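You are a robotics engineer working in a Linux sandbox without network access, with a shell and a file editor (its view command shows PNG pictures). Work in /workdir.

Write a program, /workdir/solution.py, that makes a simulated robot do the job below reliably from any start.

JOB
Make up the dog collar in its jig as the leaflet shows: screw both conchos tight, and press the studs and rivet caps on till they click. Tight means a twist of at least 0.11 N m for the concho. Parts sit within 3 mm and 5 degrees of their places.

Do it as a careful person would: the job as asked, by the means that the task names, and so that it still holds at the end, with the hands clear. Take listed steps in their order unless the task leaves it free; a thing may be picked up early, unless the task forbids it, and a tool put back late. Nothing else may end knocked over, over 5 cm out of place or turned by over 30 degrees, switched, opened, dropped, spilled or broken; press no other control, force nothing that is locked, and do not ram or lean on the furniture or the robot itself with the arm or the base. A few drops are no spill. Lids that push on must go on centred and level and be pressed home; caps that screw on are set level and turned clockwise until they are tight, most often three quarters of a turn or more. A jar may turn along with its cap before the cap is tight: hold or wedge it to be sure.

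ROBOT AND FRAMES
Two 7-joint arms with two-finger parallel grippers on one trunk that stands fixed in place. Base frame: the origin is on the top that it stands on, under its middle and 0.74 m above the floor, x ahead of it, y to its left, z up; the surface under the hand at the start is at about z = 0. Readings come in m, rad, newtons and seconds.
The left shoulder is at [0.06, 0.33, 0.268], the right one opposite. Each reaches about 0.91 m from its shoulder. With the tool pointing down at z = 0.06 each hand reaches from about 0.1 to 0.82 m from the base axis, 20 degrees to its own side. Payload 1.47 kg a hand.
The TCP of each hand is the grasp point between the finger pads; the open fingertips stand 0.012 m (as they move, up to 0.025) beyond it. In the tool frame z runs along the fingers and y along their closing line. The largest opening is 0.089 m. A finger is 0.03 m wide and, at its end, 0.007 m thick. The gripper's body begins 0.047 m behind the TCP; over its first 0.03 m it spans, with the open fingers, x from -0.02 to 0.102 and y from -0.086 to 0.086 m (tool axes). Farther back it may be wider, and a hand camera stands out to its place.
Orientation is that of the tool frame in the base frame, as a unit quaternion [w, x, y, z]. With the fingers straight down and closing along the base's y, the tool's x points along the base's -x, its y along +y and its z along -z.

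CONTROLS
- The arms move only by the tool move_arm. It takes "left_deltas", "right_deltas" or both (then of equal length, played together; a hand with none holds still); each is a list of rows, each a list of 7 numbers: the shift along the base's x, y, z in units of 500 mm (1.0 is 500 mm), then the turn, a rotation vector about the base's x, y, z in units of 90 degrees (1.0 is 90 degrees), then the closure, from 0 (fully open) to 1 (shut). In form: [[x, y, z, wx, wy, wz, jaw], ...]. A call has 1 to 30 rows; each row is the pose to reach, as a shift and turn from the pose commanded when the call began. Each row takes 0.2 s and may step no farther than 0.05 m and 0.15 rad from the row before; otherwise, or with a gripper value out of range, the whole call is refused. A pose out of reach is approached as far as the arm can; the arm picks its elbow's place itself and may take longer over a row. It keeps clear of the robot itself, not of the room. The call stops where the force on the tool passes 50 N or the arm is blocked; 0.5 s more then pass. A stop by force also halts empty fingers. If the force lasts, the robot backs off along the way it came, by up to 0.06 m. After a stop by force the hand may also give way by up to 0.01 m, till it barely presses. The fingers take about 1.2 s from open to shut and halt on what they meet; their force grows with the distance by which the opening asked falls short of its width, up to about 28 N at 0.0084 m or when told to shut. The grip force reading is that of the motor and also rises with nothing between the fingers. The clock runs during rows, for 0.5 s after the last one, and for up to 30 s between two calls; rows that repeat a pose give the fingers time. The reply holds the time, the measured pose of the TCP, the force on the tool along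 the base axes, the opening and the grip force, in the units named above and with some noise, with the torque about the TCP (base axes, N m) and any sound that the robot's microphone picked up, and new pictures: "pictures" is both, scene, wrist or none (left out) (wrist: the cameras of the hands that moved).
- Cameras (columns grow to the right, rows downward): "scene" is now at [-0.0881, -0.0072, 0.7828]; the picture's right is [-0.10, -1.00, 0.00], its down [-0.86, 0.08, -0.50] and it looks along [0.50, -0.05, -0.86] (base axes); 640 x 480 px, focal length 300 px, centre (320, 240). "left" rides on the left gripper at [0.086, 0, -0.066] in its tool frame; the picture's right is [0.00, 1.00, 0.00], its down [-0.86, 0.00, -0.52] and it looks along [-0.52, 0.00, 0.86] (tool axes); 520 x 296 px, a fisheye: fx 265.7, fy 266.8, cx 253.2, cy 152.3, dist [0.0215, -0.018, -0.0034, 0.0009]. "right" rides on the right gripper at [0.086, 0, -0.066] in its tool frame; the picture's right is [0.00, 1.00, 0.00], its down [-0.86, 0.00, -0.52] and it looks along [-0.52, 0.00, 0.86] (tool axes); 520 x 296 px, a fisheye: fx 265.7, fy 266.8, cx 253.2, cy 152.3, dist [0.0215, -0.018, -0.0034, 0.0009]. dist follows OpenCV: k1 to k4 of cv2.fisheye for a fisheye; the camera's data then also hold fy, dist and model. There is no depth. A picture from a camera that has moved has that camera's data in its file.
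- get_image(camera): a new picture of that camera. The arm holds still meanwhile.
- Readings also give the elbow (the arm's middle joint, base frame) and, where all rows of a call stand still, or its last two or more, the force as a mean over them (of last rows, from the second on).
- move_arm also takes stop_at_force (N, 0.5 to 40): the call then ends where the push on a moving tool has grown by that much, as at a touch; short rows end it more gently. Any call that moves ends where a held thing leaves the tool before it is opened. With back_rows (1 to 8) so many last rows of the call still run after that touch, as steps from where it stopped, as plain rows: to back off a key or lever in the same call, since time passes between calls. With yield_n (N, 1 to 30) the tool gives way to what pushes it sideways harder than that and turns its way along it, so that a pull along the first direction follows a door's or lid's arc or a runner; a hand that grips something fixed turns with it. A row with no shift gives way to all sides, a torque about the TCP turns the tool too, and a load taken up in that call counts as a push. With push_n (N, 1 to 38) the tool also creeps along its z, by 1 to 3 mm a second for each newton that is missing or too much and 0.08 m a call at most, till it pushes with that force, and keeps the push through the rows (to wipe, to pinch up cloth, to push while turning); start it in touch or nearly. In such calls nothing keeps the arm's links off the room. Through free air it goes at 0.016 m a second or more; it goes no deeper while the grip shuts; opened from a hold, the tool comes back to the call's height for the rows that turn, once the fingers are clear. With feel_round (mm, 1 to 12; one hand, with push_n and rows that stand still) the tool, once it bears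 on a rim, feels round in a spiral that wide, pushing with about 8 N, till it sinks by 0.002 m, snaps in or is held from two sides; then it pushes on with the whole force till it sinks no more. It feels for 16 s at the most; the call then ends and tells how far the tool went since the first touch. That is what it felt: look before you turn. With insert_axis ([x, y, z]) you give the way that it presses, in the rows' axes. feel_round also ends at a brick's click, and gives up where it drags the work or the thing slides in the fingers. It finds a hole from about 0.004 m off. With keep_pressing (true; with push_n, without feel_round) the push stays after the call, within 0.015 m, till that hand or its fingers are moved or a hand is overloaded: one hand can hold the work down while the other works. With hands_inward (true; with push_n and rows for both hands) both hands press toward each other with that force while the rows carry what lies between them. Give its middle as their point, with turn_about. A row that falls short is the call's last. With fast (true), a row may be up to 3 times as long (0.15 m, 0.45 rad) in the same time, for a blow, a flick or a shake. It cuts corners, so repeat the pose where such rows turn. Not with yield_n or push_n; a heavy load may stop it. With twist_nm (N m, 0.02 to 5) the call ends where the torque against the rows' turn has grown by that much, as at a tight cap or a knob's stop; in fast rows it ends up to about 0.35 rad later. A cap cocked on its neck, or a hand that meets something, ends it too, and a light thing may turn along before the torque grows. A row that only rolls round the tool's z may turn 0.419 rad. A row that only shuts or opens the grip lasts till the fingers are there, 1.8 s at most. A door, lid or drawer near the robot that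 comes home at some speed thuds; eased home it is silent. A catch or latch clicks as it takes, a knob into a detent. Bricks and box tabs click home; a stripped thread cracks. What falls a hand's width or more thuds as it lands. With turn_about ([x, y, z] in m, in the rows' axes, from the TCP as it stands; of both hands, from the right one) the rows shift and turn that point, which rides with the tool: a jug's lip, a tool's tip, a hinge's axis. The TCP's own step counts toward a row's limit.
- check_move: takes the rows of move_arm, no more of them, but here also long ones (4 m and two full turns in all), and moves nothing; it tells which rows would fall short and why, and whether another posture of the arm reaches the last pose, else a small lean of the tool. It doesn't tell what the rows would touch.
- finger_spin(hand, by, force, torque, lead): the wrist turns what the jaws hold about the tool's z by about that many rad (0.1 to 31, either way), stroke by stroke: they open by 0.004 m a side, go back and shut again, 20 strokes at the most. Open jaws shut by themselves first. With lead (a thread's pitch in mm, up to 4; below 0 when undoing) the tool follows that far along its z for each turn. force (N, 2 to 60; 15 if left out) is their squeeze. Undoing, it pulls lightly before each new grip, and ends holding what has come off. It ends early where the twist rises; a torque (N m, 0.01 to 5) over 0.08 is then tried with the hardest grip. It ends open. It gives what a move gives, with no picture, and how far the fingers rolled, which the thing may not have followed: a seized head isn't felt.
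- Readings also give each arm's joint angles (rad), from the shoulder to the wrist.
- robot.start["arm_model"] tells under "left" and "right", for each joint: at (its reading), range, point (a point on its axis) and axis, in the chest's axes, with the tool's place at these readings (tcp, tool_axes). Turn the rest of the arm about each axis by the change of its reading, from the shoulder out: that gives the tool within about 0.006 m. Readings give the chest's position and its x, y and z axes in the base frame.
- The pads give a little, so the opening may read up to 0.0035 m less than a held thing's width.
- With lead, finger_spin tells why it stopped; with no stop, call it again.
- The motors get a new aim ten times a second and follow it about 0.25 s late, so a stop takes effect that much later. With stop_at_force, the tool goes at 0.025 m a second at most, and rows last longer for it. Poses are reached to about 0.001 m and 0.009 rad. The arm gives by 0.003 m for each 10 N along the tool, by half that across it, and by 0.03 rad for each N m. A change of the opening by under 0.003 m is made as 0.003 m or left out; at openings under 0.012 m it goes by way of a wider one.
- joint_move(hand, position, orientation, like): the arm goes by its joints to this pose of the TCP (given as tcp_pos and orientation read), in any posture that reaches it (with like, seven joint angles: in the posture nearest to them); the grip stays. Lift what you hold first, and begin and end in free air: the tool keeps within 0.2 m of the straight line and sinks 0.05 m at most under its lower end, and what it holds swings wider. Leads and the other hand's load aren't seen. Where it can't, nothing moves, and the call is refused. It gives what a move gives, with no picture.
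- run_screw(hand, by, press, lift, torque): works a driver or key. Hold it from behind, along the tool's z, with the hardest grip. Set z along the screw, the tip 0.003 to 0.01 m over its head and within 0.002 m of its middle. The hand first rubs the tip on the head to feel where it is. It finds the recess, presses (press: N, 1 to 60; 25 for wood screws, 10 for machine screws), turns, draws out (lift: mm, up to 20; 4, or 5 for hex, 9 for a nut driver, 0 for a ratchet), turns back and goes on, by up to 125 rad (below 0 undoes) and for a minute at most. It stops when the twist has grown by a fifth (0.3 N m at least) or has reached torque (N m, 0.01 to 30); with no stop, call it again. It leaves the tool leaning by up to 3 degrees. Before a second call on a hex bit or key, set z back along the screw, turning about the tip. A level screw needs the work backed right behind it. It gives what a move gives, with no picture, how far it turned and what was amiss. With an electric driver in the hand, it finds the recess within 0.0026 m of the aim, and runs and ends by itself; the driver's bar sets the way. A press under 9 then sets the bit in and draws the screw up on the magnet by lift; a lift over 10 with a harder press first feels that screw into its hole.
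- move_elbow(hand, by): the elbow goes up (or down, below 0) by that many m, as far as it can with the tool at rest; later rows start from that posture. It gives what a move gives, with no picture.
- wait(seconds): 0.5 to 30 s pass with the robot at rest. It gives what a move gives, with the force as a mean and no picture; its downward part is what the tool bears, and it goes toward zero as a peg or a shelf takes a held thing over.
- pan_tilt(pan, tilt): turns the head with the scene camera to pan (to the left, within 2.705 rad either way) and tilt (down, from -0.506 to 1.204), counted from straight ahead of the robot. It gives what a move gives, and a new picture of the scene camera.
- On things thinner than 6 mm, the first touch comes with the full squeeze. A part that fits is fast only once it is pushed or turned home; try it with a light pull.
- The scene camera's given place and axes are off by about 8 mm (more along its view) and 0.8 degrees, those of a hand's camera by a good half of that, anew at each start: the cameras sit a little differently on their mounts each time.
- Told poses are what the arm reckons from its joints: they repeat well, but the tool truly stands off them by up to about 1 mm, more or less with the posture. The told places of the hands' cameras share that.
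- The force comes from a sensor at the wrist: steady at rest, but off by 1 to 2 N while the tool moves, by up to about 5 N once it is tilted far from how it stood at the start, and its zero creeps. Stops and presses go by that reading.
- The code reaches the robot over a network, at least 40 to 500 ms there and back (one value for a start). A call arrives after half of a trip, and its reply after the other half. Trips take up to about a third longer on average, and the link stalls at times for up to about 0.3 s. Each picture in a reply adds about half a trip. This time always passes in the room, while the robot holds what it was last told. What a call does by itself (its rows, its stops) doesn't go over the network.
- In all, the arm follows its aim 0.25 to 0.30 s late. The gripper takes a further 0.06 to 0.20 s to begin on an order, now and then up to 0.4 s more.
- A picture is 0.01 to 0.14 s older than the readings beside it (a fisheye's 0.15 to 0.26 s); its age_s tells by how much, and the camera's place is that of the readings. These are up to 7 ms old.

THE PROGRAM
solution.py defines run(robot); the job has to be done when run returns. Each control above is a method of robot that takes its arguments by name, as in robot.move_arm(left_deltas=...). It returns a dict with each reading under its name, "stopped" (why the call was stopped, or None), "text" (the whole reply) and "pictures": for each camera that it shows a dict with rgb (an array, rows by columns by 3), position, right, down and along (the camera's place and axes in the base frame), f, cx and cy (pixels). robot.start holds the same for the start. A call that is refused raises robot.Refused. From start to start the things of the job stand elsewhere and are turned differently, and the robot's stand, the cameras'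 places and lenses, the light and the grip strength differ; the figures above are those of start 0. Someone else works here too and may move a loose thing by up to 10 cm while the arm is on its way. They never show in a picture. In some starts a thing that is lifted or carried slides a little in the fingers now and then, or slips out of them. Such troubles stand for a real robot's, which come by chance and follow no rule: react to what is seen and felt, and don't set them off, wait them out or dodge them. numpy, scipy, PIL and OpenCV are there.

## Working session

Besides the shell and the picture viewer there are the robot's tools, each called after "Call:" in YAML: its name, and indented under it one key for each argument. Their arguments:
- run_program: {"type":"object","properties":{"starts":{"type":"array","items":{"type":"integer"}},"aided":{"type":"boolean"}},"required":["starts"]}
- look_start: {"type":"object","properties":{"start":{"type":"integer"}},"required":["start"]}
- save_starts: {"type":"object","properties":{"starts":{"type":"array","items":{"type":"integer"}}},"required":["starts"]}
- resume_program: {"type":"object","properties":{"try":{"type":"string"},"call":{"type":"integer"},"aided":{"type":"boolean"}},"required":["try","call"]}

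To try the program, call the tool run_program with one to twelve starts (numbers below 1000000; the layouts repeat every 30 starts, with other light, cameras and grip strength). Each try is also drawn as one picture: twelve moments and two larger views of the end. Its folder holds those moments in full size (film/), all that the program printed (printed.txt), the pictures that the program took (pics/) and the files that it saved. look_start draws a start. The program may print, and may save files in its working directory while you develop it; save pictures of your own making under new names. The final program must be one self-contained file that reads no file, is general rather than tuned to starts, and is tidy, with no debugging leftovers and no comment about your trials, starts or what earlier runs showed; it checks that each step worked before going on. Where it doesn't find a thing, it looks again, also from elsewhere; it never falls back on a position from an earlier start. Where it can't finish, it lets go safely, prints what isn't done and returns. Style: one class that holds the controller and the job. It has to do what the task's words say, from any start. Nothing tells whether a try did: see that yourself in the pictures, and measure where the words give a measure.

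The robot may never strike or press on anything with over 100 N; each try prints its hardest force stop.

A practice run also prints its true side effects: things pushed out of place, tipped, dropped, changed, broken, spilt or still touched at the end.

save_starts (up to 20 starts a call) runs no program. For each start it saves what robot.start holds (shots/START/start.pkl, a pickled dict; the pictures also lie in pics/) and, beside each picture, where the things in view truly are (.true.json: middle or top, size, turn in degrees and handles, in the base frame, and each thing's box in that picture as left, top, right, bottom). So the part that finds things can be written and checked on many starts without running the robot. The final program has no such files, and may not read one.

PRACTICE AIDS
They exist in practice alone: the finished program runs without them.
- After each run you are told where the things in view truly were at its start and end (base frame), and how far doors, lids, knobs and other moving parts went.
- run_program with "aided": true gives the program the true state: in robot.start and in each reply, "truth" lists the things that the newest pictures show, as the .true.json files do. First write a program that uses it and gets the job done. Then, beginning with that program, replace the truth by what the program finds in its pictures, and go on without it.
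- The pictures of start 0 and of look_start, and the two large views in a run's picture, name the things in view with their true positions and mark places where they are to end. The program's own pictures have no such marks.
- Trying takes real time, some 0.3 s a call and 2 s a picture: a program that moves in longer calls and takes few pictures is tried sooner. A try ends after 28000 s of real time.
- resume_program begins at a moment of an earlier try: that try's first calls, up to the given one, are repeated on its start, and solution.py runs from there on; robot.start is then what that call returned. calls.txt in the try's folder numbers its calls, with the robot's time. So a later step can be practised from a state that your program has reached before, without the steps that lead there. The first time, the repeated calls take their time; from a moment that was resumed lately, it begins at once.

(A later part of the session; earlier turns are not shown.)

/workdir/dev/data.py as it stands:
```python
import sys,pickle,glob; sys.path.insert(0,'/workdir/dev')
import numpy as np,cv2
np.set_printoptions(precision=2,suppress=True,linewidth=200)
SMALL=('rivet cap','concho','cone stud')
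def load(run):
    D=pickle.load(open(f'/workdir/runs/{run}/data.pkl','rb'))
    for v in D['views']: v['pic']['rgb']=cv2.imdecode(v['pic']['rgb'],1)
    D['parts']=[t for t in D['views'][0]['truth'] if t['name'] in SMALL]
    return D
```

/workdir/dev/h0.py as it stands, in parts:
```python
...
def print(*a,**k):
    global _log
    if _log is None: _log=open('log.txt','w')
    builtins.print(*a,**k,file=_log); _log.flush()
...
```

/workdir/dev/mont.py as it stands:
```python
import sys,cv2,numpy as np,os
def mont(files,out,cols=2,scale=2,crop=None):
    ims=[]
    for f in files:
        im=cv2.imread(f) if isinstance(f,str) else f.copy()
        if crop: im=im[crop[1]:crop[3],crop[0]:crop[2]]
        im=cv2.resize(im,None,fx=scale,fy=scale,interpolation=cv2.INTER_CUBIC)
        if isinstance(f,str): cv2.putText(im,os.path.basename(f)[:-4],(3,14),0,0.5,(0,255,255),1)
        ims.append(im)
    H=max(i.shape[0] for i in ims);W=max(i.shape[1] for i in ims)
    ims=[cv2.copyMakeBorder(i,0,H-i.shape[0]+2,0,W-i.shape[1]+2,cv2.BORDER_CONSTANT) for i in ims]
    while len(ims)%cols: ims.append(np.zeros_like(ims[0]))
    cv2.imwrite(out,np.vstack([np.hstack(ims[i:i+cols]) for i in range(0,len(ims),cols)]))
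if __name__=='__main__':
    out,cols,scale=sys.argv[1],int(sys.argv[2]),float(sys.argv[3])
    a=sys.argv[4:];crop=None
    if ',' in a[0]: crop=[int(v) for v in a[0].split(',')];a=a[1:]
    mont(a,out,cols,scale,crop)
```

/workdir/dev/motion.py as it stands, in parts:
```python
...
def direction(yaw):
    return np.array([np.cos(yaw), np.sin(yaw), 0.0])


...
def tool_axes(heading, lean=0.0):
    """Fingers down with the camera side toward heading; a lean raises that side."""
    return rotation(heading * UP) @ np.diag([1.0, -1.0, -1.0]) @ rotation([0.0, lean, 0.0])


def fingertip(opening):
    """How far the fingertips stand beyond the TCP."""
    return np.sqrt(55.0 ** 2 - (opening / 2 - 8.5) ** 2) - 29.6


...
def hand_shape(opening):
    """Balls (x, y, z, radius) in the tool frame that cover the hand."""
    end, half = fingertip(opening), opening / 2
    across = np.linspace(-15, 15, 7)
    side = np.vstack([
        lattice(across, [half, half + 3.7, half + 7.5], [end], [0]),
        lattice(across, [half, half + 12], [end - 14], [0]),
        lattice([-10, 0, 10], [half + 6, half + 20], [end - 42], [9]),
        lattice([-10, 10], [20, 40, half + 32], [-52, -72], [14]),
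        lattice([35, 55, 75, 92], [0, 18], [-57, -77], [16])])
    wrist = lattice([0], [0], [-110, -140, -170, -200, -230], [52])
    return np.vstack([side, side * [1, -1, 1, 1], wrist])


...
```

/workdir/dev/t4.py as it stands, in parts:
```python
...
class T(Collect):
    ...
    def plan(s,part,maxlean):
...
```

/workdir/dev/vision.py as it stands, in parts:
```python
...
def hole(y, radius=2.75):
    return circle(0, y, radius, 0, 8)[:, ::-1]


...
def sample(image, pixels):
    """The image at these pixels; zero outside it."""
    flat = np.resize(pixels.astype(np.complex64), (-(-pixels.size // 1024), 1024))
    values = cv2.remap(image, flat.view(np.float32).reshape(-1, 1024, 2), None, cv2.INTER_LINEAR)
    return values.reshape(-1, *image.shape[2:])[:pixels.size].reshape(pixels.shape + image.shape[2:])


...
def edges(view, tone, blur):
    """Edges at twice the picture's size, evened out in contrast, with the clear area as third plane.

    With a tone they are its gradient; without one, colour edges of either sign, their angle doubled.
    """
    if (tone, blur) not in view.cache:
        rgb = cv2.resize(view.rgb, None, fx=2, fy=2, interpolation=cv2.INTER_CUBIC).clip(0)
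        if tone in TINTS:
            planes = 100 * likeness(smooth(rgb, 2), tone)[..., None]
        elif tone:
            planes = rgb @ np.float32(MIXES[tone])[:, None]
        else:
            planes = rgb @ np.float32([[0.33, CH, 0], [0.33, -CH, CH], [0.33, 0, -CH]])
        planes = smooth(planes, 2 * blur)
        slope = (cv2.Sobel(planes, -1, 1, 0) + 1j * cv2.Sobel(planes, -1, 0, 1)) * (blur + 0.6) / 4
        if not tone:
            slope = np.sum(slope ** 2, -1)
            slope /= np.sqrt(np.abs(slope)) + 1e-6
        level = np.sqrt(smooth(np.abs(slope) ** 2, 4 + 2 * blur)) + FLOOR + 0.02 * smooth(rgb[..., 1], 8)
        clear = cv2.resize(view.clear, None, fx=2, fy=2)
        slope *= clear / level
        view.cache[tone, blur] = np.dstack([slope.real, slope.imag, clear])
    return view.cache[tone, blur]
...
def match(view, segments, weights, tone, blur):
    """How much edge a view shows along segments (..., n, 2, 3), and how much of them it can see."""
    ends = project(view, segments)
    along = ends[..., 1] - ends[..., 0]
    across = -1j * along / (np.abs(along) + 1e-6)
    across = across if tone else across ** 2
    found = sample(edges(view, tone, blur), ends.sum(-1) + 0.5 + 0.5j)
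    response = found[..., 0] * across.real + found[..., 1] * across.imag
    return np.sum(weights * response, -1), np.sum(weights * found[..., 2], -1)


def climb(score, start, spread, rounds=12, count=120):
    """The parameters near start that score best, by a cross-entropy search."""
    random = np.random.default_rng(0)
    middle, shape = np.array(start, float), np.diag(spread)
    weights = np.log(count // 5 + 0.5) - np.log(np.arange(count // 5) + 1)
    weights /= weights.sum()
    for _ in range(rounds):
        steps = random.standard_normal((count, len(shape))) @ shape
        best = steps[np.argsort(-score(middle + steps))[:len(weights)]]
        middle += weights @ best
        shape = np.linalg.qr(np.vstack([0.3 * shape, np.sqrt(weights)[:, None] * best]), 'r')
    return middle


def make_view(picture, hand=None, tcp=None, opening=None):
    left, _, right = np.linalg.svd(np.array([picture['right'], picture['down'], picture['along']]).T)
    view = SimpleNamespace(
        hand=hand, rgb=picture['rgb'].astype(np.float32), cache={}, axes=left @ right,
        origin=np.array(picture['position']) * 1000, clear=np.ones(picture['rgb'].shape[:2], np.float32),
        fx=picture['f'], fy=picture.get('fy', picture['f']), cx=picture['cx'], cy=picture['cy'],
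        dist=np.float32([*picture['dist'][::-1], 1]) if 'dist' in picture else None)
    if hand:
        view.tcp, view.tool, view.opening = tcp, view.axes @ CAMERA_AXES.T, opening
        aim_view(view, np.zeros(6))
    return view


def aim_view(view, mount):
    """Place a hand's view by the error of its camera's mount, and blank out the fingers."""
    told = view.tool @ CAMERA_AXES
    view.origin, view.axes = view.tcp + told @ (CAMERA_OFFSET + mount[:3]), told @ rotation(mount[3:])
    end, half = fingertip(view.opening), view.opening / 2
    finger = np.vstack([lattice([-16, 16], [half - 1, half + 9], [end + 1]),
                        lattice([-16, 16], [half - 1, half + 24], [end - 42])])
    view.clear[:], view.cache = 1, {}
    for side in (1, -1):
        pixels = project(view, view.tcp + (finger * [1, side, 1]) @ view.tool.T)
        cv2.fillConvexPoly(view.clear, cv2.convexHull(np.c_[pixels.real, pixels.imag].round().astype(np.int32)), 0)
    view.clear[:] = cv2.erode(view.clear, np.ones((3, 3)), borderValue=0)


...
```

```bash
cd /workdir; cat > dev/core_a.py <<'E'
"""Makes up the dog collar in its jig. Lengths are in millimetres, angles in radians."""
from types import SimpleNamespace

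import cv2
import numpy as np
from scipy.spatial.transform import Rotation

# The robot

HANDS = ('left', 'right')
UP = np.array([0.0, 0.0, 1.0])
FULL_OPENING = 89.0
JOINT_MARGINS = (0.1, 0.1, 0.1, 0.02, 0.1, 0.1, 0.1)
PARKED = (-0.88, -0.82, 0.0, 2.64, 0.0, 1.32)
CAMERA_OFFSET = np.array([0.0, -39.4, -101.6])
CAMERA_AXES = np.array([[0, 1, 0], [-0.8559, 0, -0.5172], [-0.5172, 0, 0.8559]]).T

# The jig, in the frame of its board: the buckle lies toward +y.

BOARD_SIZE = (117.5, 329.5)
BOARD_TOP = 12.0
STRAP_TOP = 20.0
COLLAR = (-70.0, 12.0)
# From the buckle on: place along the strap, letter on the leaflet, height of the tip.
POSTS = [(166, 'C', 29.0), (134, 'D', 25.3), (96, 'B', 28.0), (58, 'D', 25.3), (24, 'A', 27.5),
         (-24, 'A', 27.5), (-58, 'D', 25.3), (-96, 'B', 28.0), (-134, 'D', 25.3), (-166, 'D', 25.3)]
# Wooden blocks and rests: x, y, half length, half width, top.
BLOCKS = [(x, y, 4, 14, 16) for x in (-93.5, -46.5) for y in (-213, 12, 217)]
RESTS = [(83, -115, 23, 5, 22), (83, 115, 23, 5, 22), (8, 58, 16, 3, 21), (8, 92, 16, 3, 21)]
# Whatever else stands on the board, in the form that clearance() takes.
FIXTURES = [(0, 0, 0, *BOARD_SIZE, 0, BOARD_TOP), (-70, 2, 0, 19, 300, 0, 16.5), (-70, 260, 0, 25, 32, 0, 23),
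            (8, -100, 0, 0, 0, 7, 24), (8, -160, 0, 0, 0, 7, 24), (80.5, 262, 0, 11, 20, 0, 23)]

# Rings of the turned things, bore first: height from the middle, radius, weight as a crease, weight as a spot.
PROFILES = {
    'stud': [(-9, 3, 0, 1), (-9, 6.8, 0.7, 0), (-2.5, 6.8, 0.4, 0), (-1, 6.8, 0, 0), (9, 1.4, 0, 2)],
    'cap': [(-6, 3, 0, 1.5), (-6, 6.3, 0.7, 0), (0.5, 6.3, 0.3, 0), (2.5, 6.1, 0, 0), (4.6, 4.4, 0, 0),
            (5.9, 1.6, 0, 0)],
    'concho': [(-7, 3.2, 0, 1.5), (-7, 12.5, 0.7, 0), (1.7, 12.5, 0.7, 0), (3.8, 6.6, 1, 0), (6.6, 3, 0, 0)],
    'spool': [(-22, 18.5, 0, 0), (22, 18.5, 1, 0), (22, 7, 1, 0)]}
# Tilts in degrees at which they rest on a flat top, and at which they may lean on something.
RESTING_TILTS = {'stud': (0, 90, 119), 'cap': (0, 89), 'concho': (0, 90, 164, 180), 'spool': (0,)}
LEANING_TILTS = {'stud': (45, 150), 'cap': (45, 135, 180), 'concho': (33, 60, 130), 'spool': ()}

# Colours as log ratios of red and of blue to green, with their spread.
TINTS = {'board': (-0.35, 0.3, 0.25), 'paper': (0.06, -0.08, 0.1), 'strap': (0.43, -0.62, 0.16),
         'plate': (0.25, -1.1, 0.4), 'rosette': (0.88, -0.12, 0.3), 'tab': (0.27, -0.16, 0.14)}
# Mixes of red, green and blue in which a thing outshines what lies around it.
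TONES = {'bright': (1, 0, 0), 'dark': (0, -0.5, -0.5), 'red': (1, -1, 0), 'yellow': (-0.6, 1.3, -0.7)}


# Geometry. A pose is (x, y, z, yaw, roll, pitch); most functions take stacks of their arguments.

def rotation(vector):
    return Rotation.from_rotvec(vector).as_matrix()


def unit(vectors):
    return vectors / (np.linalg.norm(vectors, axis=-1, keepdims=True) + 1e-9)


def tilted(tilt, yaw):
    return np.stack(np.broadcast_arrays(np.sin(tilt) * np.cos(yaw), np.sin(tilt) * np.sin(yaw), np.cos(tilt)), -1)


def at_height(point, z):
    return np.array([point[0], point[1], z], float)


def apart(one, other):
    """Distance in plan."""
    return np.linalg.norm(np.asarray(one)[..., :2] - np.asarray(other)[..., :2], axis=-1)


def lattice(*ranges):
    return np.stack(np.meshgrid(*ranges, indexing='ij'), -1).reshape(-1, len(ranges)).astype(float)


def frame(poses):
    return Rotation.from_euler('ZXY', np.asarray(poses)[..., 3:]).as_matrix()


def placed(points, poses):
    poses = np.asarray(poses, float)
    moved = np.reshape(points, (-1, 3)) @ frame(poses).swapaxes(-1, -2) + poses[..., None, :3]
    return moved.reshape(poses.shape[:-1] + np.shape(points))


def placed_prisms(prisms, pose):
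    prisms = np.array(prisms, float)
    middles = placed(prisms[:, [0, 1, 6]], pose)
    return np.c_[middles[:, :2], prisms[:, 2] + pose[3], prisms[:, 3:6], middles[:, 2]]


def tool_axes(heading, lean=0.0):
    """Fingers down with the camera side toward heading; a lean raises that side."""
    return (rotation(np.multiply.outer(heading, UP)) @ np.diag([1.0, -1.0, -1.0])
            @ rotation(np.multiply.outer(lean, [0.0, 1.0, 0.0])))


def fingertip(opening):
    """How far the fingertips stand beyond the TCP."""
    return np.sqrt(55.0 ** 2 - (opening / 2 - 8.5) ** 2) - 29.6


def hand_shape(opening):
    """Balls (x, y, z, radius) in the tool frame that cover the hand."""
    end, half = fingertip(opening), opening / 2
    across = np.linspace(-15, 15, 7)
    side = np.vstack([
        lattice(across, [half, half + 3.7, half + 7.5], [end], [0]),
        lattice(across, [half, half + 12], [end - 14], [0]),
        lattice([-10, 0, 10], [half + 6, half + 20], [end - 42], [9]),
        lattice([-10, 10], [20, 40, half + 32], [-52, -72], [14]),
        lattice([35, 55, 75, 92], [0, 18], [-57, -77], [16])])
    wrist = lattice([0], [0], [-110, -140, -170, -200, -230], [52])
    return np.vstack([side, side * [1, -1, 1, 1], wrist])


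def beside(points, prism):
    """Distance in plan from an upright prism (x, y, yaw, half length, half width, rounding, top); inside below 0."""
    x, y, yaw, length, width, radius, _ = prism
    dx, dy = points[..., 0] - x, points[..., 1] - y
    along = np.abs(dx * np.cos(yaw) + dy * np.sin(yaw)) - length
    across = np.abs(dy * np.cos(yaw) - dx * np.sin(yaw)) - width
    return np.hypot(np.maximum(along, 0), np.maximum(across, 0)) + np.minimum(np.maximum(along, across), 0) - radius


def clearance(points, radii, prisms):
    """Least gap, up to 40, between balls (..., n, 3) and prisms.

    Heights are known better than places, so a gap under a bare point counts sixfold.
    """
    gaps = np.full(points.shape[:-1], 40.0) + radii
    scale = np.where(np.asarray(radii) > 0, 1.0, 6.0)
    low, high = points.reshape(-1, 3).min(0), points.reshape(-1, 3).max(0)
    for prism in prisms:
        if beside((low + high) / 2, prism) < apart(low, high) / 2 + 40 + np.max(radii):
            above = np.maximum(points[..., 2] - prism[6], 0) * scale
            gaps = np.minimum(gaps, np.hypot(np.maximum(beside(points, prism), 0), above))
    return (gaps - radii).min(-1)


def hand_gap(positions, axes, opening, prisms):
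    shape = hand_shape(opening)
    points = np.asarray(positions)[:, None] + shape[:, :3] @ np.asarray(axes).swapaxes(-1, -2)
    return clearance(points.astype(np.float32), shape[:, 3].astype(np.float32), np.float32(prisms))


def extent(kind, axes, toward):
    """How far a turned thing reaches from its middle in a direction."""
    height, radius, _, _ = np.array(PROFILES[kind], float).T
    cos = np.sum(axes * toward, -1)[..., None]
    return np.max(height * cos + radius * np.sqrt(np.maximum(1 - cos ** 2, 0)), -1)


def grounds(point, prisms):
    """Heights of the tops that a thing near a point may rest on."""
    inside = np.array([beside(np.asarray(point), prism) for prism in prisms])
    tops = prisms[:, 6]
    return np.unique(tops[(inside < 8) & (tops < 27) & (tops >= tops[inside < -14].max())])


# Outlines: short segments (n, 2, 3) that keep the thing on their left.

def polyline(corners, z, step):
    runs = [np.linspace(a, b, int(np.ceil(apart(a, b) / step)) + 1) for a, b in zip(corners, corners[1:])]
    return np.insert(np.vstack([np.stack([run[:-1], run[1:]], 1) for run in runs]), 2, z, axis=2)


def rectangle(x, y, half_x, half_y, z, step=5.0):
    return polyline(np.array([[1, 1], [-1, 1], [-1, -1], [1, -1], [1, 1]]) * [half_x, half_y] + [x, y], z, step)


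def circle(y, radius, count):
    """Round a disc, or with a negative count round a hole."""
    angles = np.linspace(0, 2 * np.pi, abs(count) + 1) * np.sign(count)
    return polyline(np.c_[np.cos(angles), np.sin(angles)] * radius / np.cos(np.pi / count) + [0, y], 0, 2 * radius)


def drawing(tone, rim, skirt, holes=()):
    """A flat thing's edges; where its side shows, the rim appears lower by the skirt."""
    segments = np.vstack([rim, *(circle(y, 2.8, -8) for y in holes)])
    return SimpleNamespace(tone=tone, rim=rim, segments=segments, skirt=skirt * (np.arange(len(segments)) < len(rim)))


def contour(kind, centres, axes, eye, count):
    """Segments and weights of the outline, and of the bright spots, that turned things show to an eye."""
    height, radius, crease, spot = np.array(PROFILES[kind], float).T
    outward = unit(np.c_[np.r_[-1, -np.diff(radius), 1], np.r_[0, np.diff(height), 0]])
    sight = unit(eye - centres)
    cos = np.sum(sight * axes, -1)[:, None]
    sin = np.sqrt(np.maximum(1 - cos ** 2, 1e-9))
    near = (sight - cos * axes) / sin
    frames = np.stack([near, np.cross(axes, near), axes], 1)
    rings = np.vstack([circle(0, size, count) + level * UP for level, size in zip(height, radius)])
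    bearings = (np.arange(count) + 0.5) * 2 * np.pi / count
    facing = np.clip(0.5 + 6 * ((cos * outward[:, 0])[..., None]
                                + (sin * outward[:, 1])[..., None] * np.cos(bearings)), 0, 1)
    below, above = facing[:, :-1], facing[:, 1:]
    shown = np.abs(below - above) + below * above * crease[:, None]
    spots = np.where(height[:, None] < 0, below, above) * spot[:, None] * np.abs(cos[..., None])
    grazing = -cos * outward[1:-1, 0] / (sin * outward[1:-1, 1] + 1e-6)
    turn = np.arccos(np.clip(grazing, -1, 1))[..., None, None, None] * np.array([1, -1])[:, None, None]
    shares = np.array([[0, 1], [1, 2], [2, 3]]) / 3
    r, h = (value[:-1, None, None, None] + np.diff(value)[:, None, None, None] * shares for value in (radius, height))
    limbs = np.stack(np.broadcast_arrays(r * np.cos(turn), r * np.sin(turn), h), -1).reshape(len(cos), -1, 2, 3)
    local = np.concatenate([np.broadcast_to(rings, (len(cos), *rings.shape)), limbs], 1)
    steps = local[:, :, 1] - local[:, :, 0]
    lengths = np.hypot(steps[..., 1], steps[..., 0] * cos - steps[..., 2] * sin)
    weights = np.c_[shown.reshape(len(cos), -1), np.repeat(np.abs(grazing) < 1, 6, 1)] * lengths
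    segments = (local.reshape(len(cos), -1, 3) @ frames + centres[:, None]).reshape(local.shape)
    marked = np.flatnonzero(np.repeat(spot, count))
    return (segments, weights), (segments[:, marked], spots.reshape(len(cos), -1)[:, marked] * lengths[:, marked])


# Pictures. Pixels are complex numbers: column + i * row.

def make_view(picture):
    left, _, right = np.linalg.svd(np.array([picture['right'], picture['down'], picture['along']]).T)
    return SimpleNamespace(
        rgb=picture['rgb'].astype(np.float32), clear=np.ones(picture['rgb'].shape[:2], np.float32), cache={},
        origin=np.array(picture['position']) * 1000, axes=left @ right,
        fx=picture['f'], fy=picture.get('fy', picture['f']), cx=picture['cx'], cy=picture['cy'],
        dist=np.float32([*picture['dist'][::-1], 1]) if 'dist' in picture else None)


def hand_view(picture, tcp, opening, mount):
    view = make_view(picture)
    view.tcp, view.tool, view.opening = tcp, view.axes @ CAMERA_AXES.T, opening
    return aim_view(view, mount)


def aim_view(view, mount):
    """Place a hand's view by the error of its camera's mount, and blank out the fingers."""
    told = view.tool @ CAMERA_AXES
    view.origin, view.axes = view.tcp + told @ (CAMERA_OFFSET + mount[:3]), told @ rotation(mount[3:])
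    end, half = fingertip(view.opening), view.opening / 2
    finger = np.vstack([lattice([-16, 16], [half - 1, half + 9], [end + 1]),
                        lattice([-16, 16], [half - 1, half + 24], [end - 42])])
    view.clear[:], view.cache = 1, {}
    for side in (1, -1):
        pixels = project(view, view.tcp + (finger * [1, side, 1]) @ view.tool.T)
        cv2.fillConvexPoly(view.clear, cv2.convexHull(np.c_[pixels.real, pixels.imag].round().astype(np.int32)), 0)
    view.clear = cv2.erode(view.clear, np.ones((3, 3)), borderValue=0)
    return view


def project(view, points):
    x, y, z = np.moveaxis(((points - view.origin) @ view.axes).astype(np.float32), -1, 0)
    radius = np.hypot(x, y) + 1e-6
    angle = np.arctan2(radius, z)
    if view.dist is None:
        bent = np.tan(np.minimum(angle, 1.5))
    else:
        bent = angle * np.polyval(view.dist, np.minimum(angle * angle, 2.5))
    return (x * bent / radius * view.fx + view.cx) + 1j * (y * bent / radius * view.fy + view.cy)


def sample(image, pixels):
    """The image at these pixels; zero outside it."""
    pixels = np.asarray(pixels, np.complex64)
    flat = np.resize(pixels, (-(-pixels.size // 1024), 1024))
    values = cv2.remap(image, flat.view(np.float32).reshape(-1, 1024, 2), None, cv2.INTER_LINEAR)
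    return values.reshape(-1, *image.shape[2:])[:pixels.size].reshape(pixels.shape + image.shape[2:])


def smooth(image, blur):
    return cv2.GaussianBlur(image, (0, 0), blur)


def chroma(rgb):
    return np.log((rgb[..., [0, 2]] + 2) / (rgb[..., [1]] + 2))


def edges(view, tone, blur):
    """Edges at twice the picture's size, evened out in contrast, with the clear area as third plane.

    With a tone they are its gradient; without one, colour edges of either sign, their angle doubled.
    """
    if (tone, blur) not in view.cache:
        rgb = cv2.resize(view.rgb, None, fx=2, fy=2, interpolation=cv2.INTER_CUBIC).clip(0)
        mixes = [TONES[tone]] if tone else [(0.33, 0.33, 0.33), (1, -1, 0), (0, 1, -1)]
        planes = smooth(rgb @ np.float32(mixes).T, 2 * blur)
        slope = (cv2.Sobel(planes, -1, 1, 0) + 1j * cv2.Sobel(planes, -1, 0, 1)) * (blur + 0.6) / 4
        if not tone:
            slope = np.sum(slope ** 2, -1)
            slope /= np.sqrt(np.abs(slope)) + 1e-6
        level = np.sqrt(smooth(np.abs(slope) ** 2, 4 + 2 * blur)) + 1 + 0.02 * smooth(rgb[..., 1], 8)
        clear = cv2.resize(view.clear, None, fx=2, fy=2)
        slope *= clear / level
        view.cache[tone, blur] = np.dstack([slope.real, slope.imag, clear])
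    return view.cache[tone, blur]


def match(view, segments, weights, tone, blur):
    """How much edge a view shows along segments (..., n, 2, 3), and how much of them it can see."""
    ends = project(view, segments)
    along = ends[..., 1] - ends[..., 0]
    across = -1j * along / (np.abs(along) + 1e-6)
    across = across if tone else across ** 2
    found = sample(edges(view, tone, blur), ends.sum(-1) + 0.5 + 0.5j)
    response = found[..., 0] * across.real + found[..., 1] * across.imag
    return np.array([np.sum(weights * response, -1), np.sum(weights * found[..., 2], -1)])


def cover(view, outline, poses, tint, depth):
    """How much more of a tint lies in a band inside an outline than in one outside it."""
    if tint not in view.cache:
        *centre, spread = TINTS[tint]
        unlike = np.sum((chroma(smooth(view.rgb, 0.7)) - np.float32(centre)) ** 2, -1)
        view.cache[tint] = smooth(np.exp(-unlike / (2 * spread ** 2)) * view.clear, 1.0)
    inward = np.cross(UP, unit(outline[:, 1] - outline[:, 0])) * depth
    bands = outline.mean(1) + np.array([1, 0.35, -0.35, -1])[:, None, None] * inward
    return sample(view.cache[tint], project(view, placed(bands, poses))).mean(-1) @ [0.5, 0.5, -0.5, -0.5]


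def in_sight(view, points, prisms):
    """Which points show in a view, with nothing in front of them."""
    rays = points[:, None] + unit(view.origin - points)[:, None] * np.array([0, 8, 16, 25, 35, 50, 80, 130])[:, None]
    return (sample(view.clear, project(view, points)) > 0.9) & (clearance(rays, 0, prisms) > 1)


# Fitting

def scan(score, candidates):
    return np.concatenate([score(batch) for batch in np.array_split(candidates, 1 + len(candidates) // 1000)])


def climb(score, start, spread, rounds=12, count=120):
    """The parameters near start that score best, by a cross-entropy search."""
    random = np.random.default_rng(0)
    middle, shape = np.array(start, float), np.diag(spread)
    weights = np.log(count // 5 + 0.5) - np.log(np.arange(count // 5) + 1)
    weights /= weights.sum()
    for _ in range(rounds):
        steps = random.standard_normal((count, len(shape))) @ shape
        best = steps[np.argsort(-score(middle + steps))[:len(weights)]]
        middle += weights @ best
        shape = np.linalg.qr(np.vstack([0.3 * shape, np.sqrt(weights)[:, None] * best]), 'r')
    return middle


def as_seen(model, pose, view):
    """A drawing's segments as a view sees them near a pose, and their weights."""
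    eye = (view.origin - pose[:3]) @ frame(pose)
    sight = eye - model.segments.mean(1)
    side_shows = np.sum(np.cross(model.segments[:, 1] - model.segments[:, 0], UP) * sight, 1) > 0
    weights = np.minimum(180 / np.linalg.norm(sight, axis=1), 1) ** 2
    return model.segments - (side_shows * model.skirt)[:, None, None] * UP, weights


def fit_drawing(model, views, guess, spread):
    """The pose of a drawing, about a spread off a guess at most, and how well it fits."""
    seen = [(view, *as_seen(model, guess, view)) for view in views]
    spread = np.array(spread, float)

    def tally(poses, blur):
        return sum(match(view, placed(segments, poses), weights, model.tone, blur) for view, segments, weights in seen)

    def score(poses, blur):
        return tally(poses, blur)[0] - 0.5 * np.sum(((poses - guess) / (spread + 1e-9)) ** 2, 1)

    pose = climb(lambda poses: score(poses, 1.5), guess, spread, 10, 200)
    pose = climb(lambda poses: score(poses, 0.5), pose, spread / 4, 12)
    found, visible = tally(pose[None], 0.5)[:, 0]
    return pose, found / (visible + 2)


def fit_mount(model, views, board):
    """The error of a hand camera's mount, and the board's pose, from views of the racked board.

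    The first four views differ by a turn of the wrist alone.
    """
    shifts = []
    steps = np.arange(-42, 43, 2.0)
    candidates = lattice(steps, steps, [-12, -8, -4, 0, 4, 8, 12], [0], [0], [0])
    for view in views[:4]:
        segments, weights = as_seen(model, board, view)
        near = weights > 0.45

        def score(changes):
            return match(view, placed(segments[near], board + changes), 1.0, model.tone, 1.5)[0]

        shifts.append(climb(score, candidates[np.argmax(scan(score, candidates))], [2, 2, 3, 0.015, 0, 0], 8))
    shifts = np.array(shifts)
    system = np.vstack([np.c_[-view.axes, np.eye(3)[:, :2]] for view in views[:4]])
    offsets = np.linalg.lstsq(system, shifts[:, :3].ravel(), rcond=None)[0]
    board = board + [*offsets[3:], 0, np.median(shifts[:, 3]), 0, 0]
    seen = [(view, *as_seen(model, board, view)) for view in views]
    moves = np.eye(6)[[0, 1, 3]]

    def tally(errors, blur):
        total = 0
        for view, segments, _ in seen:
            points = placed(segments, board + errors[:, 6:] @ moves)
            local = ((points - view.origin) @ view.axes).reshape(len(errors), -1, 3) - errors[:, None, :3]
            points = (local @ rotation(errors[:, 3:6]) @ view.axes.T + view.origin).reshape(points.shape)
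            total = total + match(view, points, 1.0, model.tone, blur)
        return total

    spread = np.array([1.5, 1.5, 1.5, 0.01, 0.01, 0.01, 1.5, 1.5, 0.005])
    best = climb(lambda errors: tally(errors, 1.5)[0], np.r_[offsets[:3], np.zeros(6)], spread, 20)
    best = climb(lambda errors: tally(errors, 0.5)[0], best, spread / 3, 25)
    found, visible = tally(best[None], 0.5)[:, 0]
    return best[:6], board + best[6:] @ moves, found / (visible + 2)


def part_match(kind, views, poses, blur, count=16):
    """Score and quality of a turned thing at poses (middle, axis)."""
    total = 0
    for view in views:
        outline, spots = contour(kind, poses[:, :3], unit(poses[:, 3:]), view.origin, count)
        total = total + match(view, *outline, None, blur)
        if spots[1].size:
            total = total + match(view, *spots, 'bright', blur)
    found, visible = total
    return (found - 0.25 * visible) / len(views), found / (visible + 5)


def fit_part(kind, views, guess, reach, floors, trials=5):
    """The turned thing of a kind that best fits the views near a guess, resting on one of the floors."""
    resting = np.radians(RESTING_TILTS[kind])
    axes = np.vstack([tilted(tilt, np.linspace(0, 2 * np.pi, 1 + int(18 * np.sin(tilt)), endpoint=False))
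                      for tilt in np.r_[resting, np.radians(LEANING_TILTS[kind])]])
    steps = np.arange(-reach, reach + 1, 2.0)
    grid = lattice(guess[0] + steps, guess[1] + steps, floors, np.arange(len(axes)))
    axes = axes[grid[:, 3].astype(int)]
    starts = np.c_[grid[:, :2], grid[:, 2] + extent(kind, axes, -UP), axes]

    def score(poses, blur, count=16):
        axis = unit(poses[:, 3:])
        afloat = np.abs((poses[:, 2] - extent(kind, axis, -UP))[:, None] - floors).min(1)
        leaning = np.abs(np.arccos(axis[:, 2:]) - resting).min(1)
        return (part_match(kind, views, poses, blur, count)[0] - 2 * np.maximum(afloat - 0.5, 0) ** 2
                - 4 * np.minimum(leaning / 0.15, 1) - 20 * (np.linalg.norm(poses[:, 3:], axis=1) - 1) ** 2)

    scores, found = scan(lambda poses: score(poses, 1.0, 10), starts), []
    for _ in range(trials):
        start = starts[np.argmax(scores)]
        scores[(axes @ start[3:] > 0.85) & (np.linalg.norm(starts[:, :3] - start[:3], axis=1) < 5)] = -np.inf
        found.append(climb(lambda poses: score(poses, 0.6), start, [1, 1, 0.5, 0.1, 0.1, 0.06], 7, 50))
    found = np.array(found)
    scores = score(found, 0.4)
    best = climb(lambda poses: score(poses, 0.4), found[np.argmax(scores)], [0.3, 0.3, 0.3, 0.04, 0.04, 0.04], 7, 80)
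    rival = np.max(scores[unit(found[:, 3:]) @ unit(best[3:]) < 0.85], initial=0)
    return SimpleNamespace(kind=kind, centre=best[:3], axis=unit(best[3:]), score=scores.max(),
                           quality=part_match(kind, views, best[None], 0.4)[1][0], doubt=rival / max(scores.max(), 1))


def blobs(view, points):
    """How much the colour at each point of a plan, 1.5 apart, differs from that on all sides of it."""
    pixels = project(view, points)
    rgb, clear = sample(view.rgb, pixels), sample(view.clear, pixels)
    colours = np.dstack([chroma(rgb), 0.35 * np.log(rgb.mean(-1) + 6)])
    middle, around = smooth(colours, 1.7), smooth(colours, 1.0)
    strength = 0
    for radius in (9, 13):
        differences = []
        for offset in radius * np.exp(2j * np.pi * np.arange(16) / 16):
            shift = round(offset.real), round(offset.imag)
            difference = np.linalg.norm(middle - np.roll(around, shift, (0, 1)), axis=-1)
            differences.append(np.where(np.roll(clear, shift, (0, 1)) > 0.9, difference, 0))
        differences = np.array(differences)
        strength = np.maximum(strength, np.minimum(np.mean([differences[:8], differences[8:]], 0).min(0),
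                                                   2 * np.partition(differences, 2, axis=0)[2]))
    return smooth(np.float32(strength), 1.0) * clear
E
cat > dev/dv2.py <<'E'
"""dev helpers for core"""
from data import *
from core_a import *
import core_a
from mont import mont
RUNS=['011_start59']+[f'012_start{s}' for s in (30,32,33,34,37,40,42,46,47,51,57,58)]
KIND={'rivet cap':'cap','concho':'concho','cone stud':'stud'}
def mv(v,mount=np.zeros(6)):
    h=v['cam']
    if h=='scene': w=make_view(v['pic'])
    else: w=hand_view(v['pic'],np.array(v['state'][h+'_tcp_pos'])*1000,v['state'][h+'_width']*1000,mount)
    w.tag=v['tag']; w.truth=v['truth']; w.hand=h; return w
def board_truth(D): return np.r_[np.array([t['centre'] for t in D['views'][0]['truth'] if t['name']=='tan face strap'][0][:2])*1000-[83,0],0,0,0,0]
def draw(view,segs=None,w=None,scale=2,im=None,col=(0,255,255),mask=False):
    if im is None:
        im=cv2.resize(view.rgb[...,::-1].clip(0,255).astype(np.uint8),None,fx=scale,fy=scale,interpolation=cv2.INTER_CUBIC)
        if mask:
            cs,_=cv2.findContours(cv2.resize(view.clear,None,fx=scale,fy=scale).round().astype(np.uint8),cv2.RETR_LIST,cv2.CHAIN_APPROX_NONE); cv2.drawContours(im,cs,-1,(0,0,255),1)
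    if segs is not None:
        e=(project(view,segs)+0.5+0.5j)*scale-0.5-0.5j
        for k,(a,b) in enumerate(e):
            if w is None or w[k]>0.01:
                if abs(a)<5000 and abs(b)<5000: cv2.line(im,(int(a.real*16),int(a.imag*16)),(int(b.real*16),int(b.imag*16)),col,1,cv2.LINE_AA,4)
    return im
def tent_truth(D):
    for v in [dict(truth=D['start_truth'])]+D['views']:
        for t in v['truth']:
            if 'leaflet' in t['name']: return np.r_[np.array(t['centre'][:2])*1000,0,np.radians(t['yaw']+90),0,0]
E
cat > /tmp/a.py <<'E'
import sys,time; sys.path.insert(0,'/workdir/dev')
from dv2 import *
STRAP=drawing('bright',rectangle(0,0,16.5,200,0,12),1.7,[p[0] for p in POSTS])
PLATE=drawing('bright',rectangle(0,0,11,36,0),1,(24,-24))
BL=drawing('bright',np.vstack([rectangle(*b,4) for b in BLOCKS]),2)
M=SimpleNamespace(tone='bright',segments=np.vstack([BL.segments,STRAP.segments+[83,0,25.5],PLATE.segments+[8,75,23]]),skirt=np.r_[BL.skirt,STRAP.skirt,PLATE.skirt])
OLD=pickle.load(open('dev/cal.pkl','rb')); CAL={}
rng=np.random.default_rng(1)
for run in RUNS:
    D=load(run); b=board_truth(D)
    sv=mv(D['views'][0]); t=time.time()
    rim=rectangle(0,0,*BOARD_SIZE,BOARD_TOP,25)
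    G=lattice(np.arange(180,440,8),np.arange(-240,240,8),[0],np.arange(-0.3,0.31,0.04),[0],[0])
    f=lambda P:cover(sv,rim,P,'board',24)
    p=G[np.argmax(scan(f,G))]; p=climb(lambda P:cover(sv,rim,P,'board',12),p,[6,6,0,0.02,0,0])
    print(run[-2:],'scene',(p-b)[[0,1,3]],'%.2f'%cover(sv,rim,p[None],'board',12)[0],'%.1fs'%(time.time()-t),end=' ')
    for h in HANDS:
        views=[mv(v) for v in D['views'] if v['tag'] in('cal','survey') and v['cam']==h][:7]
        t=time.time(); m,bb,q=fit_mount(M,views,p); CAL[run,h]=m,bb
        print('|',(m-OLD[run,h][:6])[:3],(bb-b)[:2],'%.1f q %.2f %.1fs'%(bb[3]*1000,q,time.time()-t),end=' ')
    print()
pickle.dump(CAL,open('dev/cal2.pkl','wb'))
E
OMP_NUM_THREADS=1 python3 /tmp/a.py
```

```text
59 scene [-3.55  1.31  0.  ] 0.44 0.5s | [ 0.1  -0.24  0.34] [-0.25  0.2 ] 0.9 q 1.44 4.5s | [-0.19 -0.19  0.41] [1.75 0.82] 0.5 q 1.43 4.1s 
30 scene [86.84  8.42 -0.01] 0.33 0.5s | [  4.5  -15.12  -0.66] [87.3  -1.89] -4.3 q 0.11 4.5s | [27.42 -4.77 -0.85] [65.3 17.7] -7.5 q 0.10 4.5s 
32 scene [73.12 -2.81 -0.  ] 0.30 0.4s | [-21.53  -5.77  -9.74] [56.85 -2.55] -4.9 q 0.15 4.7s | [ -0.92 -14.94  -7.29] [63.74 14.74] 5.2 q 0.17 4.5s 
33 scene [75.38  6.11 -0.  ] 0.32 0.4s | [-8.82 -6.28  2.79] [85.8  -1.88] -10.2 q 0.11 4.8s | [-12.41  -5.68  -5.39] [61.71  3.96] -11.9 q 0.10 4.2s 
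34 scene [-8.01  4.89  0.  ] 0.44 0.4s | [ 0.16 -0.22  0.42] [0.63 0.15] 1.4 q 1.39 4.7s | [-0.09 -0.22  0.43] [-0.27 -0.12] 0.2 q 1.44 4.9s 
37 scene [78.64 -6.68  0.  ] 0.25 0.4s | [-13.1   -8.06  -9.41] [ 80.85 -16.37] 34.1 q 0.11 4.5s | [ 0.53 -0.88  5.19] [48.4 -1.3] 0.3 q 0.23 4.3s 
40 scene [69.8  -4.56  0.  ] 0.29 0.4s | [ -1.84   1.49 -23.46] [34.76  2.52] -2.1 q 0.14 4.9s | [-24.31 -17.21 -10.44] [60.13 -9.28] 16.8 q 0.11 5.0s 
42 scene [98.66 -0.13  0.01] 0.31 0.4s | [  3.51 -30.25 -13.46] [96.93 -2.29] -10.6 q 0.09 4.6s | [-0.99 -7.5  14.62] [103.98  -9.43] 15.6 q 0.12 4.3s 
46 scene [ 6.71 -0.89 -0.01] 0.37 0.5s | [ 0.12 -0.14  0.37] [0.04 0.28] 1.3 q 1.43 5.1s | [-0.15 -0.15  0.44] [ 0.43 -0.01] -2.0 q 1.43 4.9s 
47 scene [-3.49  5.42 -0.  ] 0.44 0.4s | [ 0.1  -0.09  0.3 ] [-0.7  -0.13] -0.6 q 1.47 5.1s | [-0.08 -0.22  0.38] [-0.01 -0.12] -2.9 q 1.41 4.5s 
51 scene [80.03  2.66  0.01] 0.29 0.5s | [ 4.45 -5.95  9.24] [90.72 -2.32] -24.8 q 0.07 4.2s | [  5.99   0.48 -11.06] [57.84  6.65] -1.0 q 0.14 4.1s 
57 scene [-4.7  -2.87 -0.01] 0.43 0.4s | [ 0.11 -0.14  0.35] [ 0.14 -0.03] 0.8 q 1.41 4.6s | [-0.15 -0.14  0.43] [-0.13  0.37] 1.2 q 1.32 4.5s 
58 scene [81.16 16.36  0.01] 0.31 0.4s | [-2.49 -8.78  4.12] [89.25  5.68] 38.6 q 0.10 4.2s | [-23.96  -5.46   7.87] [63.35 18.57] 26.2 q 0.11 4.3s 
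```

```bash
cd /workdir; cat > /tmp/a.py <<'E'
import sys,time; sys.path.insert(0,'/workdir/dev')
from dv2 import *
ims=[]
for run in RUNS:
    D=load(run); b=board_truth(D); tt=tent_truth(D)
    sv=mv(D['views'][0]); t=time.time()
    rim=rectangle(0,0,*BOARD_SIZE,BOARD_TOP,25); st=rectangle(83,0,16.5,200,25.5,25)
    G=lattice(np.arange(180,440,8),np.arange(-240,240,8),[0],np.arange(-0.3,0.31,0.04),[0],[0])
    f=lambda P:cover(sv,rim,P,'board',16)+cover(sv,st,P,'strap',14)-cover(sv,st,P,'board',14)
    p=G[np.argmax(scan(f,G))]; p=climb(f,p,[6,6,0,0.02,0,0])
    print(run[-2:],'scene',(p-b)[[0,1,3]],'%.2f'%f(p[None])[0],'%.1fs'%(time.time()-t),end=' ')
    # leaflet: origin at the middle of its foot
    card=polyline(np.array([[170,210],[0,210],[0,-210],[170,-210]]),0,20)
    pitch=-np.arctan2(265,159)
    G=lattice(p[0]+np.arange(130,330,8),p[1]+np.arange(-200,200,8),[0],np.arange(-0.3,0.31,0.04),[0],[pitch])
    g=lambda P:cover(sv,card,P,'paper',14)
    q=G[np.argmax(scan(g,G))]; q=climb(g,q,[6,6,0,0.02,0,0])
    if tt is not None: tt=np.r_[placed([-79.5,0,0],tt),tt[3:]]; print('leaf',(q-tt)[[0,1,3]],'rel',(q-tt-p+b)[[0,1,3]],end='')
    print(' %.2f'%g(q[None])[0])
    im=draw(sv,np.vstack([placed(rim,p),placed(st,p),placed(card,q)]),scale=1); ims.append(im[40:400,60:600])
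mont(ims[:6],'view/a.png',3,1)
E
OMP_NUM_THREADS=1 python3 /tmp/a.py
```

```text
59 scene [-8.97  1.35  0.  ] 1.50 1.0s leaf [-9.69  1.6  -0.01] rel [-0.72  0.25 -0.01] 0.72
30 scene [15.72  9.12 -0.  ] 1.42 1.0s leaf [20.96 11.24 -0.01] rel [ 5.24  2.12 -0.  ] 0.56
32 scene [-1.26 -2.56 -0.  ] 1.39 0.9s leaf [ 2.27 -4.69 -0.  ] rel [ 3.53 -2.13  0.  ] 0.67
33 scene [ 2.65  5.42 -0.  ] 1.48 0.9s leaf [ 4.55  5.74 -0.  ] rel [ 1.89  0.33 -0.  ] 0.71
34 scene [-10.34   4.97   0.  ] 1.55 0.9s leaf [-8.11  3.29  0.01] rel [ 2.23 -1.68  0.01] 0.64
37 scene [  7.41 -11.28   0.  ] 1.34 0.9s leaf [ 16.06 -29.65   0.01] rel [  8.65 -18.37   0.01] 0.50
40 scene [-4.25 -4.   -0.  ] 1.38 0.9s leaf [-2.87 -2.82 -0.02] rel [ 1.38  1.17 -0.01] 0.58
42 scene [27.12 -0.73  0.01] 1.30 1.0s leaf [33.41 -2.16  0.01] rel [ 6.29 -1.43 -0.  ] 0.58
46 scene [ 1.9  -0.7  -0.02] 1.36 1.1s leaf [ 0.99 -3.58 -0.01] rel [-0.91 -2.88  0.  ] 0.64
47 scene [-6.3   5.38 -0.  ] 1.53 0.9s leaf [-6.    5.39 -0.  ] rel [ 0.3   0.01 -0.  ] 0.64
51 scene [7.67 3.45 0.01] 1.47 1.1s leaf [12.11  4.23  0.01] rel [ 4.44  0.78 -0.  ] 0.66
57 scene [-9.95 -2.68 -0.01] 1.51 1.0s leaf [-10.08  -3.63  -0.02] rel [-0.14 -0.95 -0.01] 0.75
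58 scene [ 9.62 16.02  0.01] 1.44 0.9s leaf [16.44 17.76  0.01] rel [ 6.82  1.75 -0.  ] 0.61
```

View /workdir/view/a.png

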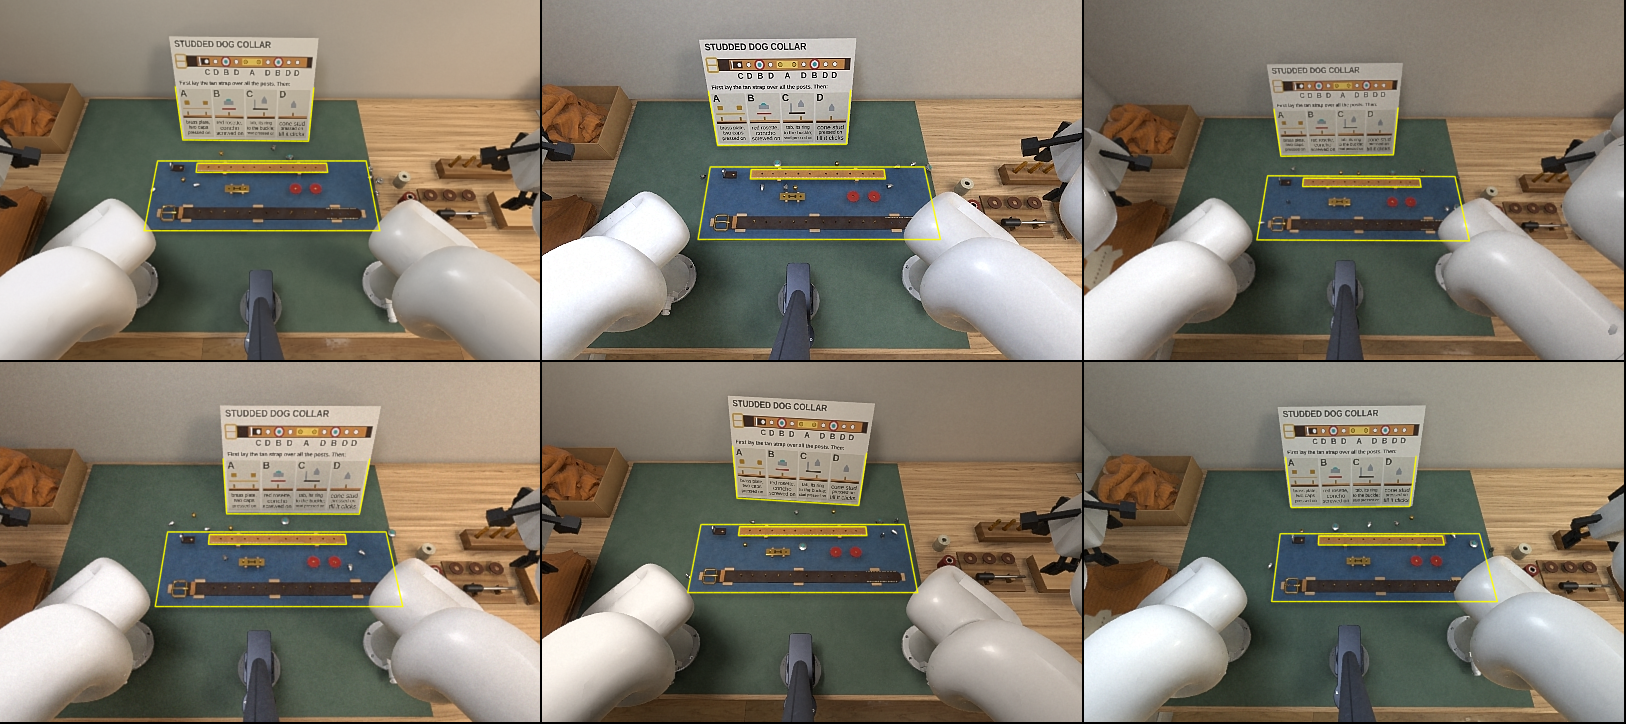

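```bash
cd /workdir; cat >> dev/core_a.py <<'E'


def find_board(view):
    """The board's rough pose in a view of the whole scene, and how plainly it shows."""
    rim, strap = rectangle(0, 0, *BOARD_SIZE, BOARD_TOP, 25), rectangle(83, 0, 16.5, 200, 25.5, 25)

    def score(poses):
        return (cover(view, rim, poses, 'board', 16) + cover(view, strap, poses, 'strap', 14)
                - cover(view, strap, poses, 'board', 14))

    poses = lattice(np.arange(160, 520, 8), np.arange(-280, 280, 8), [0], np.arange(-0.3, 0.31, 0.04), [0], [0])
    pose = climb(score, poses[np.argmax(scan(score, poses))], [6, 6, 0, 0.02, 0, 0])
    return pose, score(pose[None])[0]


def find_leaflet(views, guess, reach, depth):
    """The pose of the leaflet's card, which leans back from the middle of its foot."""
    card = polyline(np.array([[170, 210], [0, 210], [0, -210], [170, -210]]), 0, 20)

    def score(poses):
        return sum(cover(view, card, poses, 'paper', depth) for view in views)

    steps = np.arange(-reach, reach + 1, 0.6 * depth)
    poses = guess + lattice(steps, steps, [0], steps[::2] / 600, [0], [0])
    return climb(score, poses[np.argmax(scan(score, poses))], np.array([0.4, 0.4, 0, 0.002, 0, 0]) * depth)
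E
cat > /tmp/a.py <<'E'
import sys,time; sys.path.insert(0,'/workdir/dev')
from dv2 import *
STRAP=drawing('bright',rectangle(0,0,16.5,200,0,12),1.7,[p[0] for p in POSTS])
PLATE=drawing('bright',rectangle(0,0,11,36,0),1,(24,-24))
BL=drawing('bright',np.vstack([rectangle(*b,4) for b in BLOCKS]),2)
M=SimpleNamespace(tone='bright',segments=np.vstack([BL.segments,STRAP.segments+[83,0,25.5],PLATE.segments+[8,75,23]]),skirt=np.r_[BL.skirt,STRAP.skirt,PLATE.skirt])
OLD=pickle.load(open('dev/cal.pkl','rb')); CAL={}
for run in RUNS:
    D=load(run); b=board_truth(D); tt=tent_truth(D); tt=np.r_[placed([-79.5,0,0],tt),tt[3:]]
    sv=mv(D['views'][0]); p,s=find_board(sv); t=time.time()
    lf=find_leaflet([sv],np.r_[p[0]+260,p[1],0,0,0,-1.03],180,14); print(run[-2:],(lf-tt)[[0,1,3]],'%.1f'%(time.time()-t),end=' ')
    allv=[]
    for h in HANDS:
        views=[mv(v) for v in D['views'] if v['tag'] in('cal','survey') and v['cam']==h]
        t=time.time(); m,bb,q=fit_mount(M,views[:7],p); CAL[run,h]=m,bb
        allv+=[aim_view(v,m) for v in views]
        print('|',(bb-b)[:2],'%.1f q %.2f'%(bb[3]*1000,q),end=' ')
    l2=find_leaflet(allv,lf+(bb-p)*[1,1,0,0,0,0],24,6); CAL[run,'leaflet']=l2
    print('leaf',(l2-tt)[[0,1,3]])
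pickle.dump(CAL,open('dev/cal2.pkl','wb'))
E
OMP_NUM_THREADS=1 python3 /tmp/a.py
```

```text
59 [-9.73  1.59 -0.01] 0.3 | [-0.25  0.2 ] 0.9 q 1.44 | [1.76 0.82] 0.4 q 1.43 leaf [ 2.17  2.06 -0.  ]
30 [21.01 11.36 -0.01] 0.3 | [-0.07  0.41] 0.9 q 1.48 | [-0.57 -0.27] -2.1 q 1.47 leaf [ 1.25 -1.22 -0.01]
32 [ 2.26 -4.67 -0.  ] 0.3 | [-0.03  0.13] 0.9 q 1.46 | [-0.19  0.4 ] 0.8 q 1.44 leaf [ 2.7  -2.51  0.  ]
33 [ 4.58  5.72 -0.  ] 0.3 | [-0.14 -0.28] -0.5 q 1.42 | [ 0.57 -0.55] -1.7 q 1.37 leaf [ 2.87  6.15 -0.  ]
34 [-8.09  3.24  0.01] 0.7 | [0.63 0.15] 1.3 q 1.39 | [-0.27 -0.12] 0.2 q 1.44 leaf [3.   1.86 0.01]
37 [ 16.04 -29.68   0.01] 0.3 | [ 0.43 -0.13] 0.3 q 1.41 | [-0.52 -0.46] -1.4 q 1.42 leaf [ 1.91 -1.36  0.  ]
40 [-2.91 -2.74 -0.02] 0.3 | [0.12 1.07] 2.9 q 1.35 | [ 0.44 -0.24] -3.5 q 1.41 leaf [ 1.81  6.27 -0.01]
42 [33.42 -2.08  0.01] 0.3 | [0.1  1.11] 2.4 q 1.32 | [0.13 0.51] 0.3 q 1.48 leaf [ 2.09 -2.16  0.01]
46 [ 1.16 -3.52 -0.01] 0.4 | [0.04 0.27] 1.4 q 1.43 | [ 0.43 -0.01] -2.0 q 1.43 leaf [  0.41 -29.49   0.  ]
47 [-6.06  5.51 -0.  ] 0.5 | [-0.7  -0.14] -0.6 q 1.47 | [-0.01 -0.12] -2.9 q 1.41 leaf [ 1.37  2.48 -0.  ]
51 [12.16  4.3   0.01] 0.3 | [0.22 0.12] 0.4 q 1.45 | [-0.19  0.42] -3.5 q 1.42 leaf [ 2.77  2.74 -0.01]
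57 [-10.1   -3.61  -0.02] 0.3 | [ 0.14 -0.04] 0.9 q 1.41 | [-0.13  0.38] 1.1 q 1.32 leaf [ 2.13 -0.59 -0.01]
58 [16.5  17.72  0.01] 0.3 | [ 0.17 -0.13] 1.1 q 1.46 | [0.28 0.14] -0.1 q 1.38 leaf [2.22 1.97 0.01]
```

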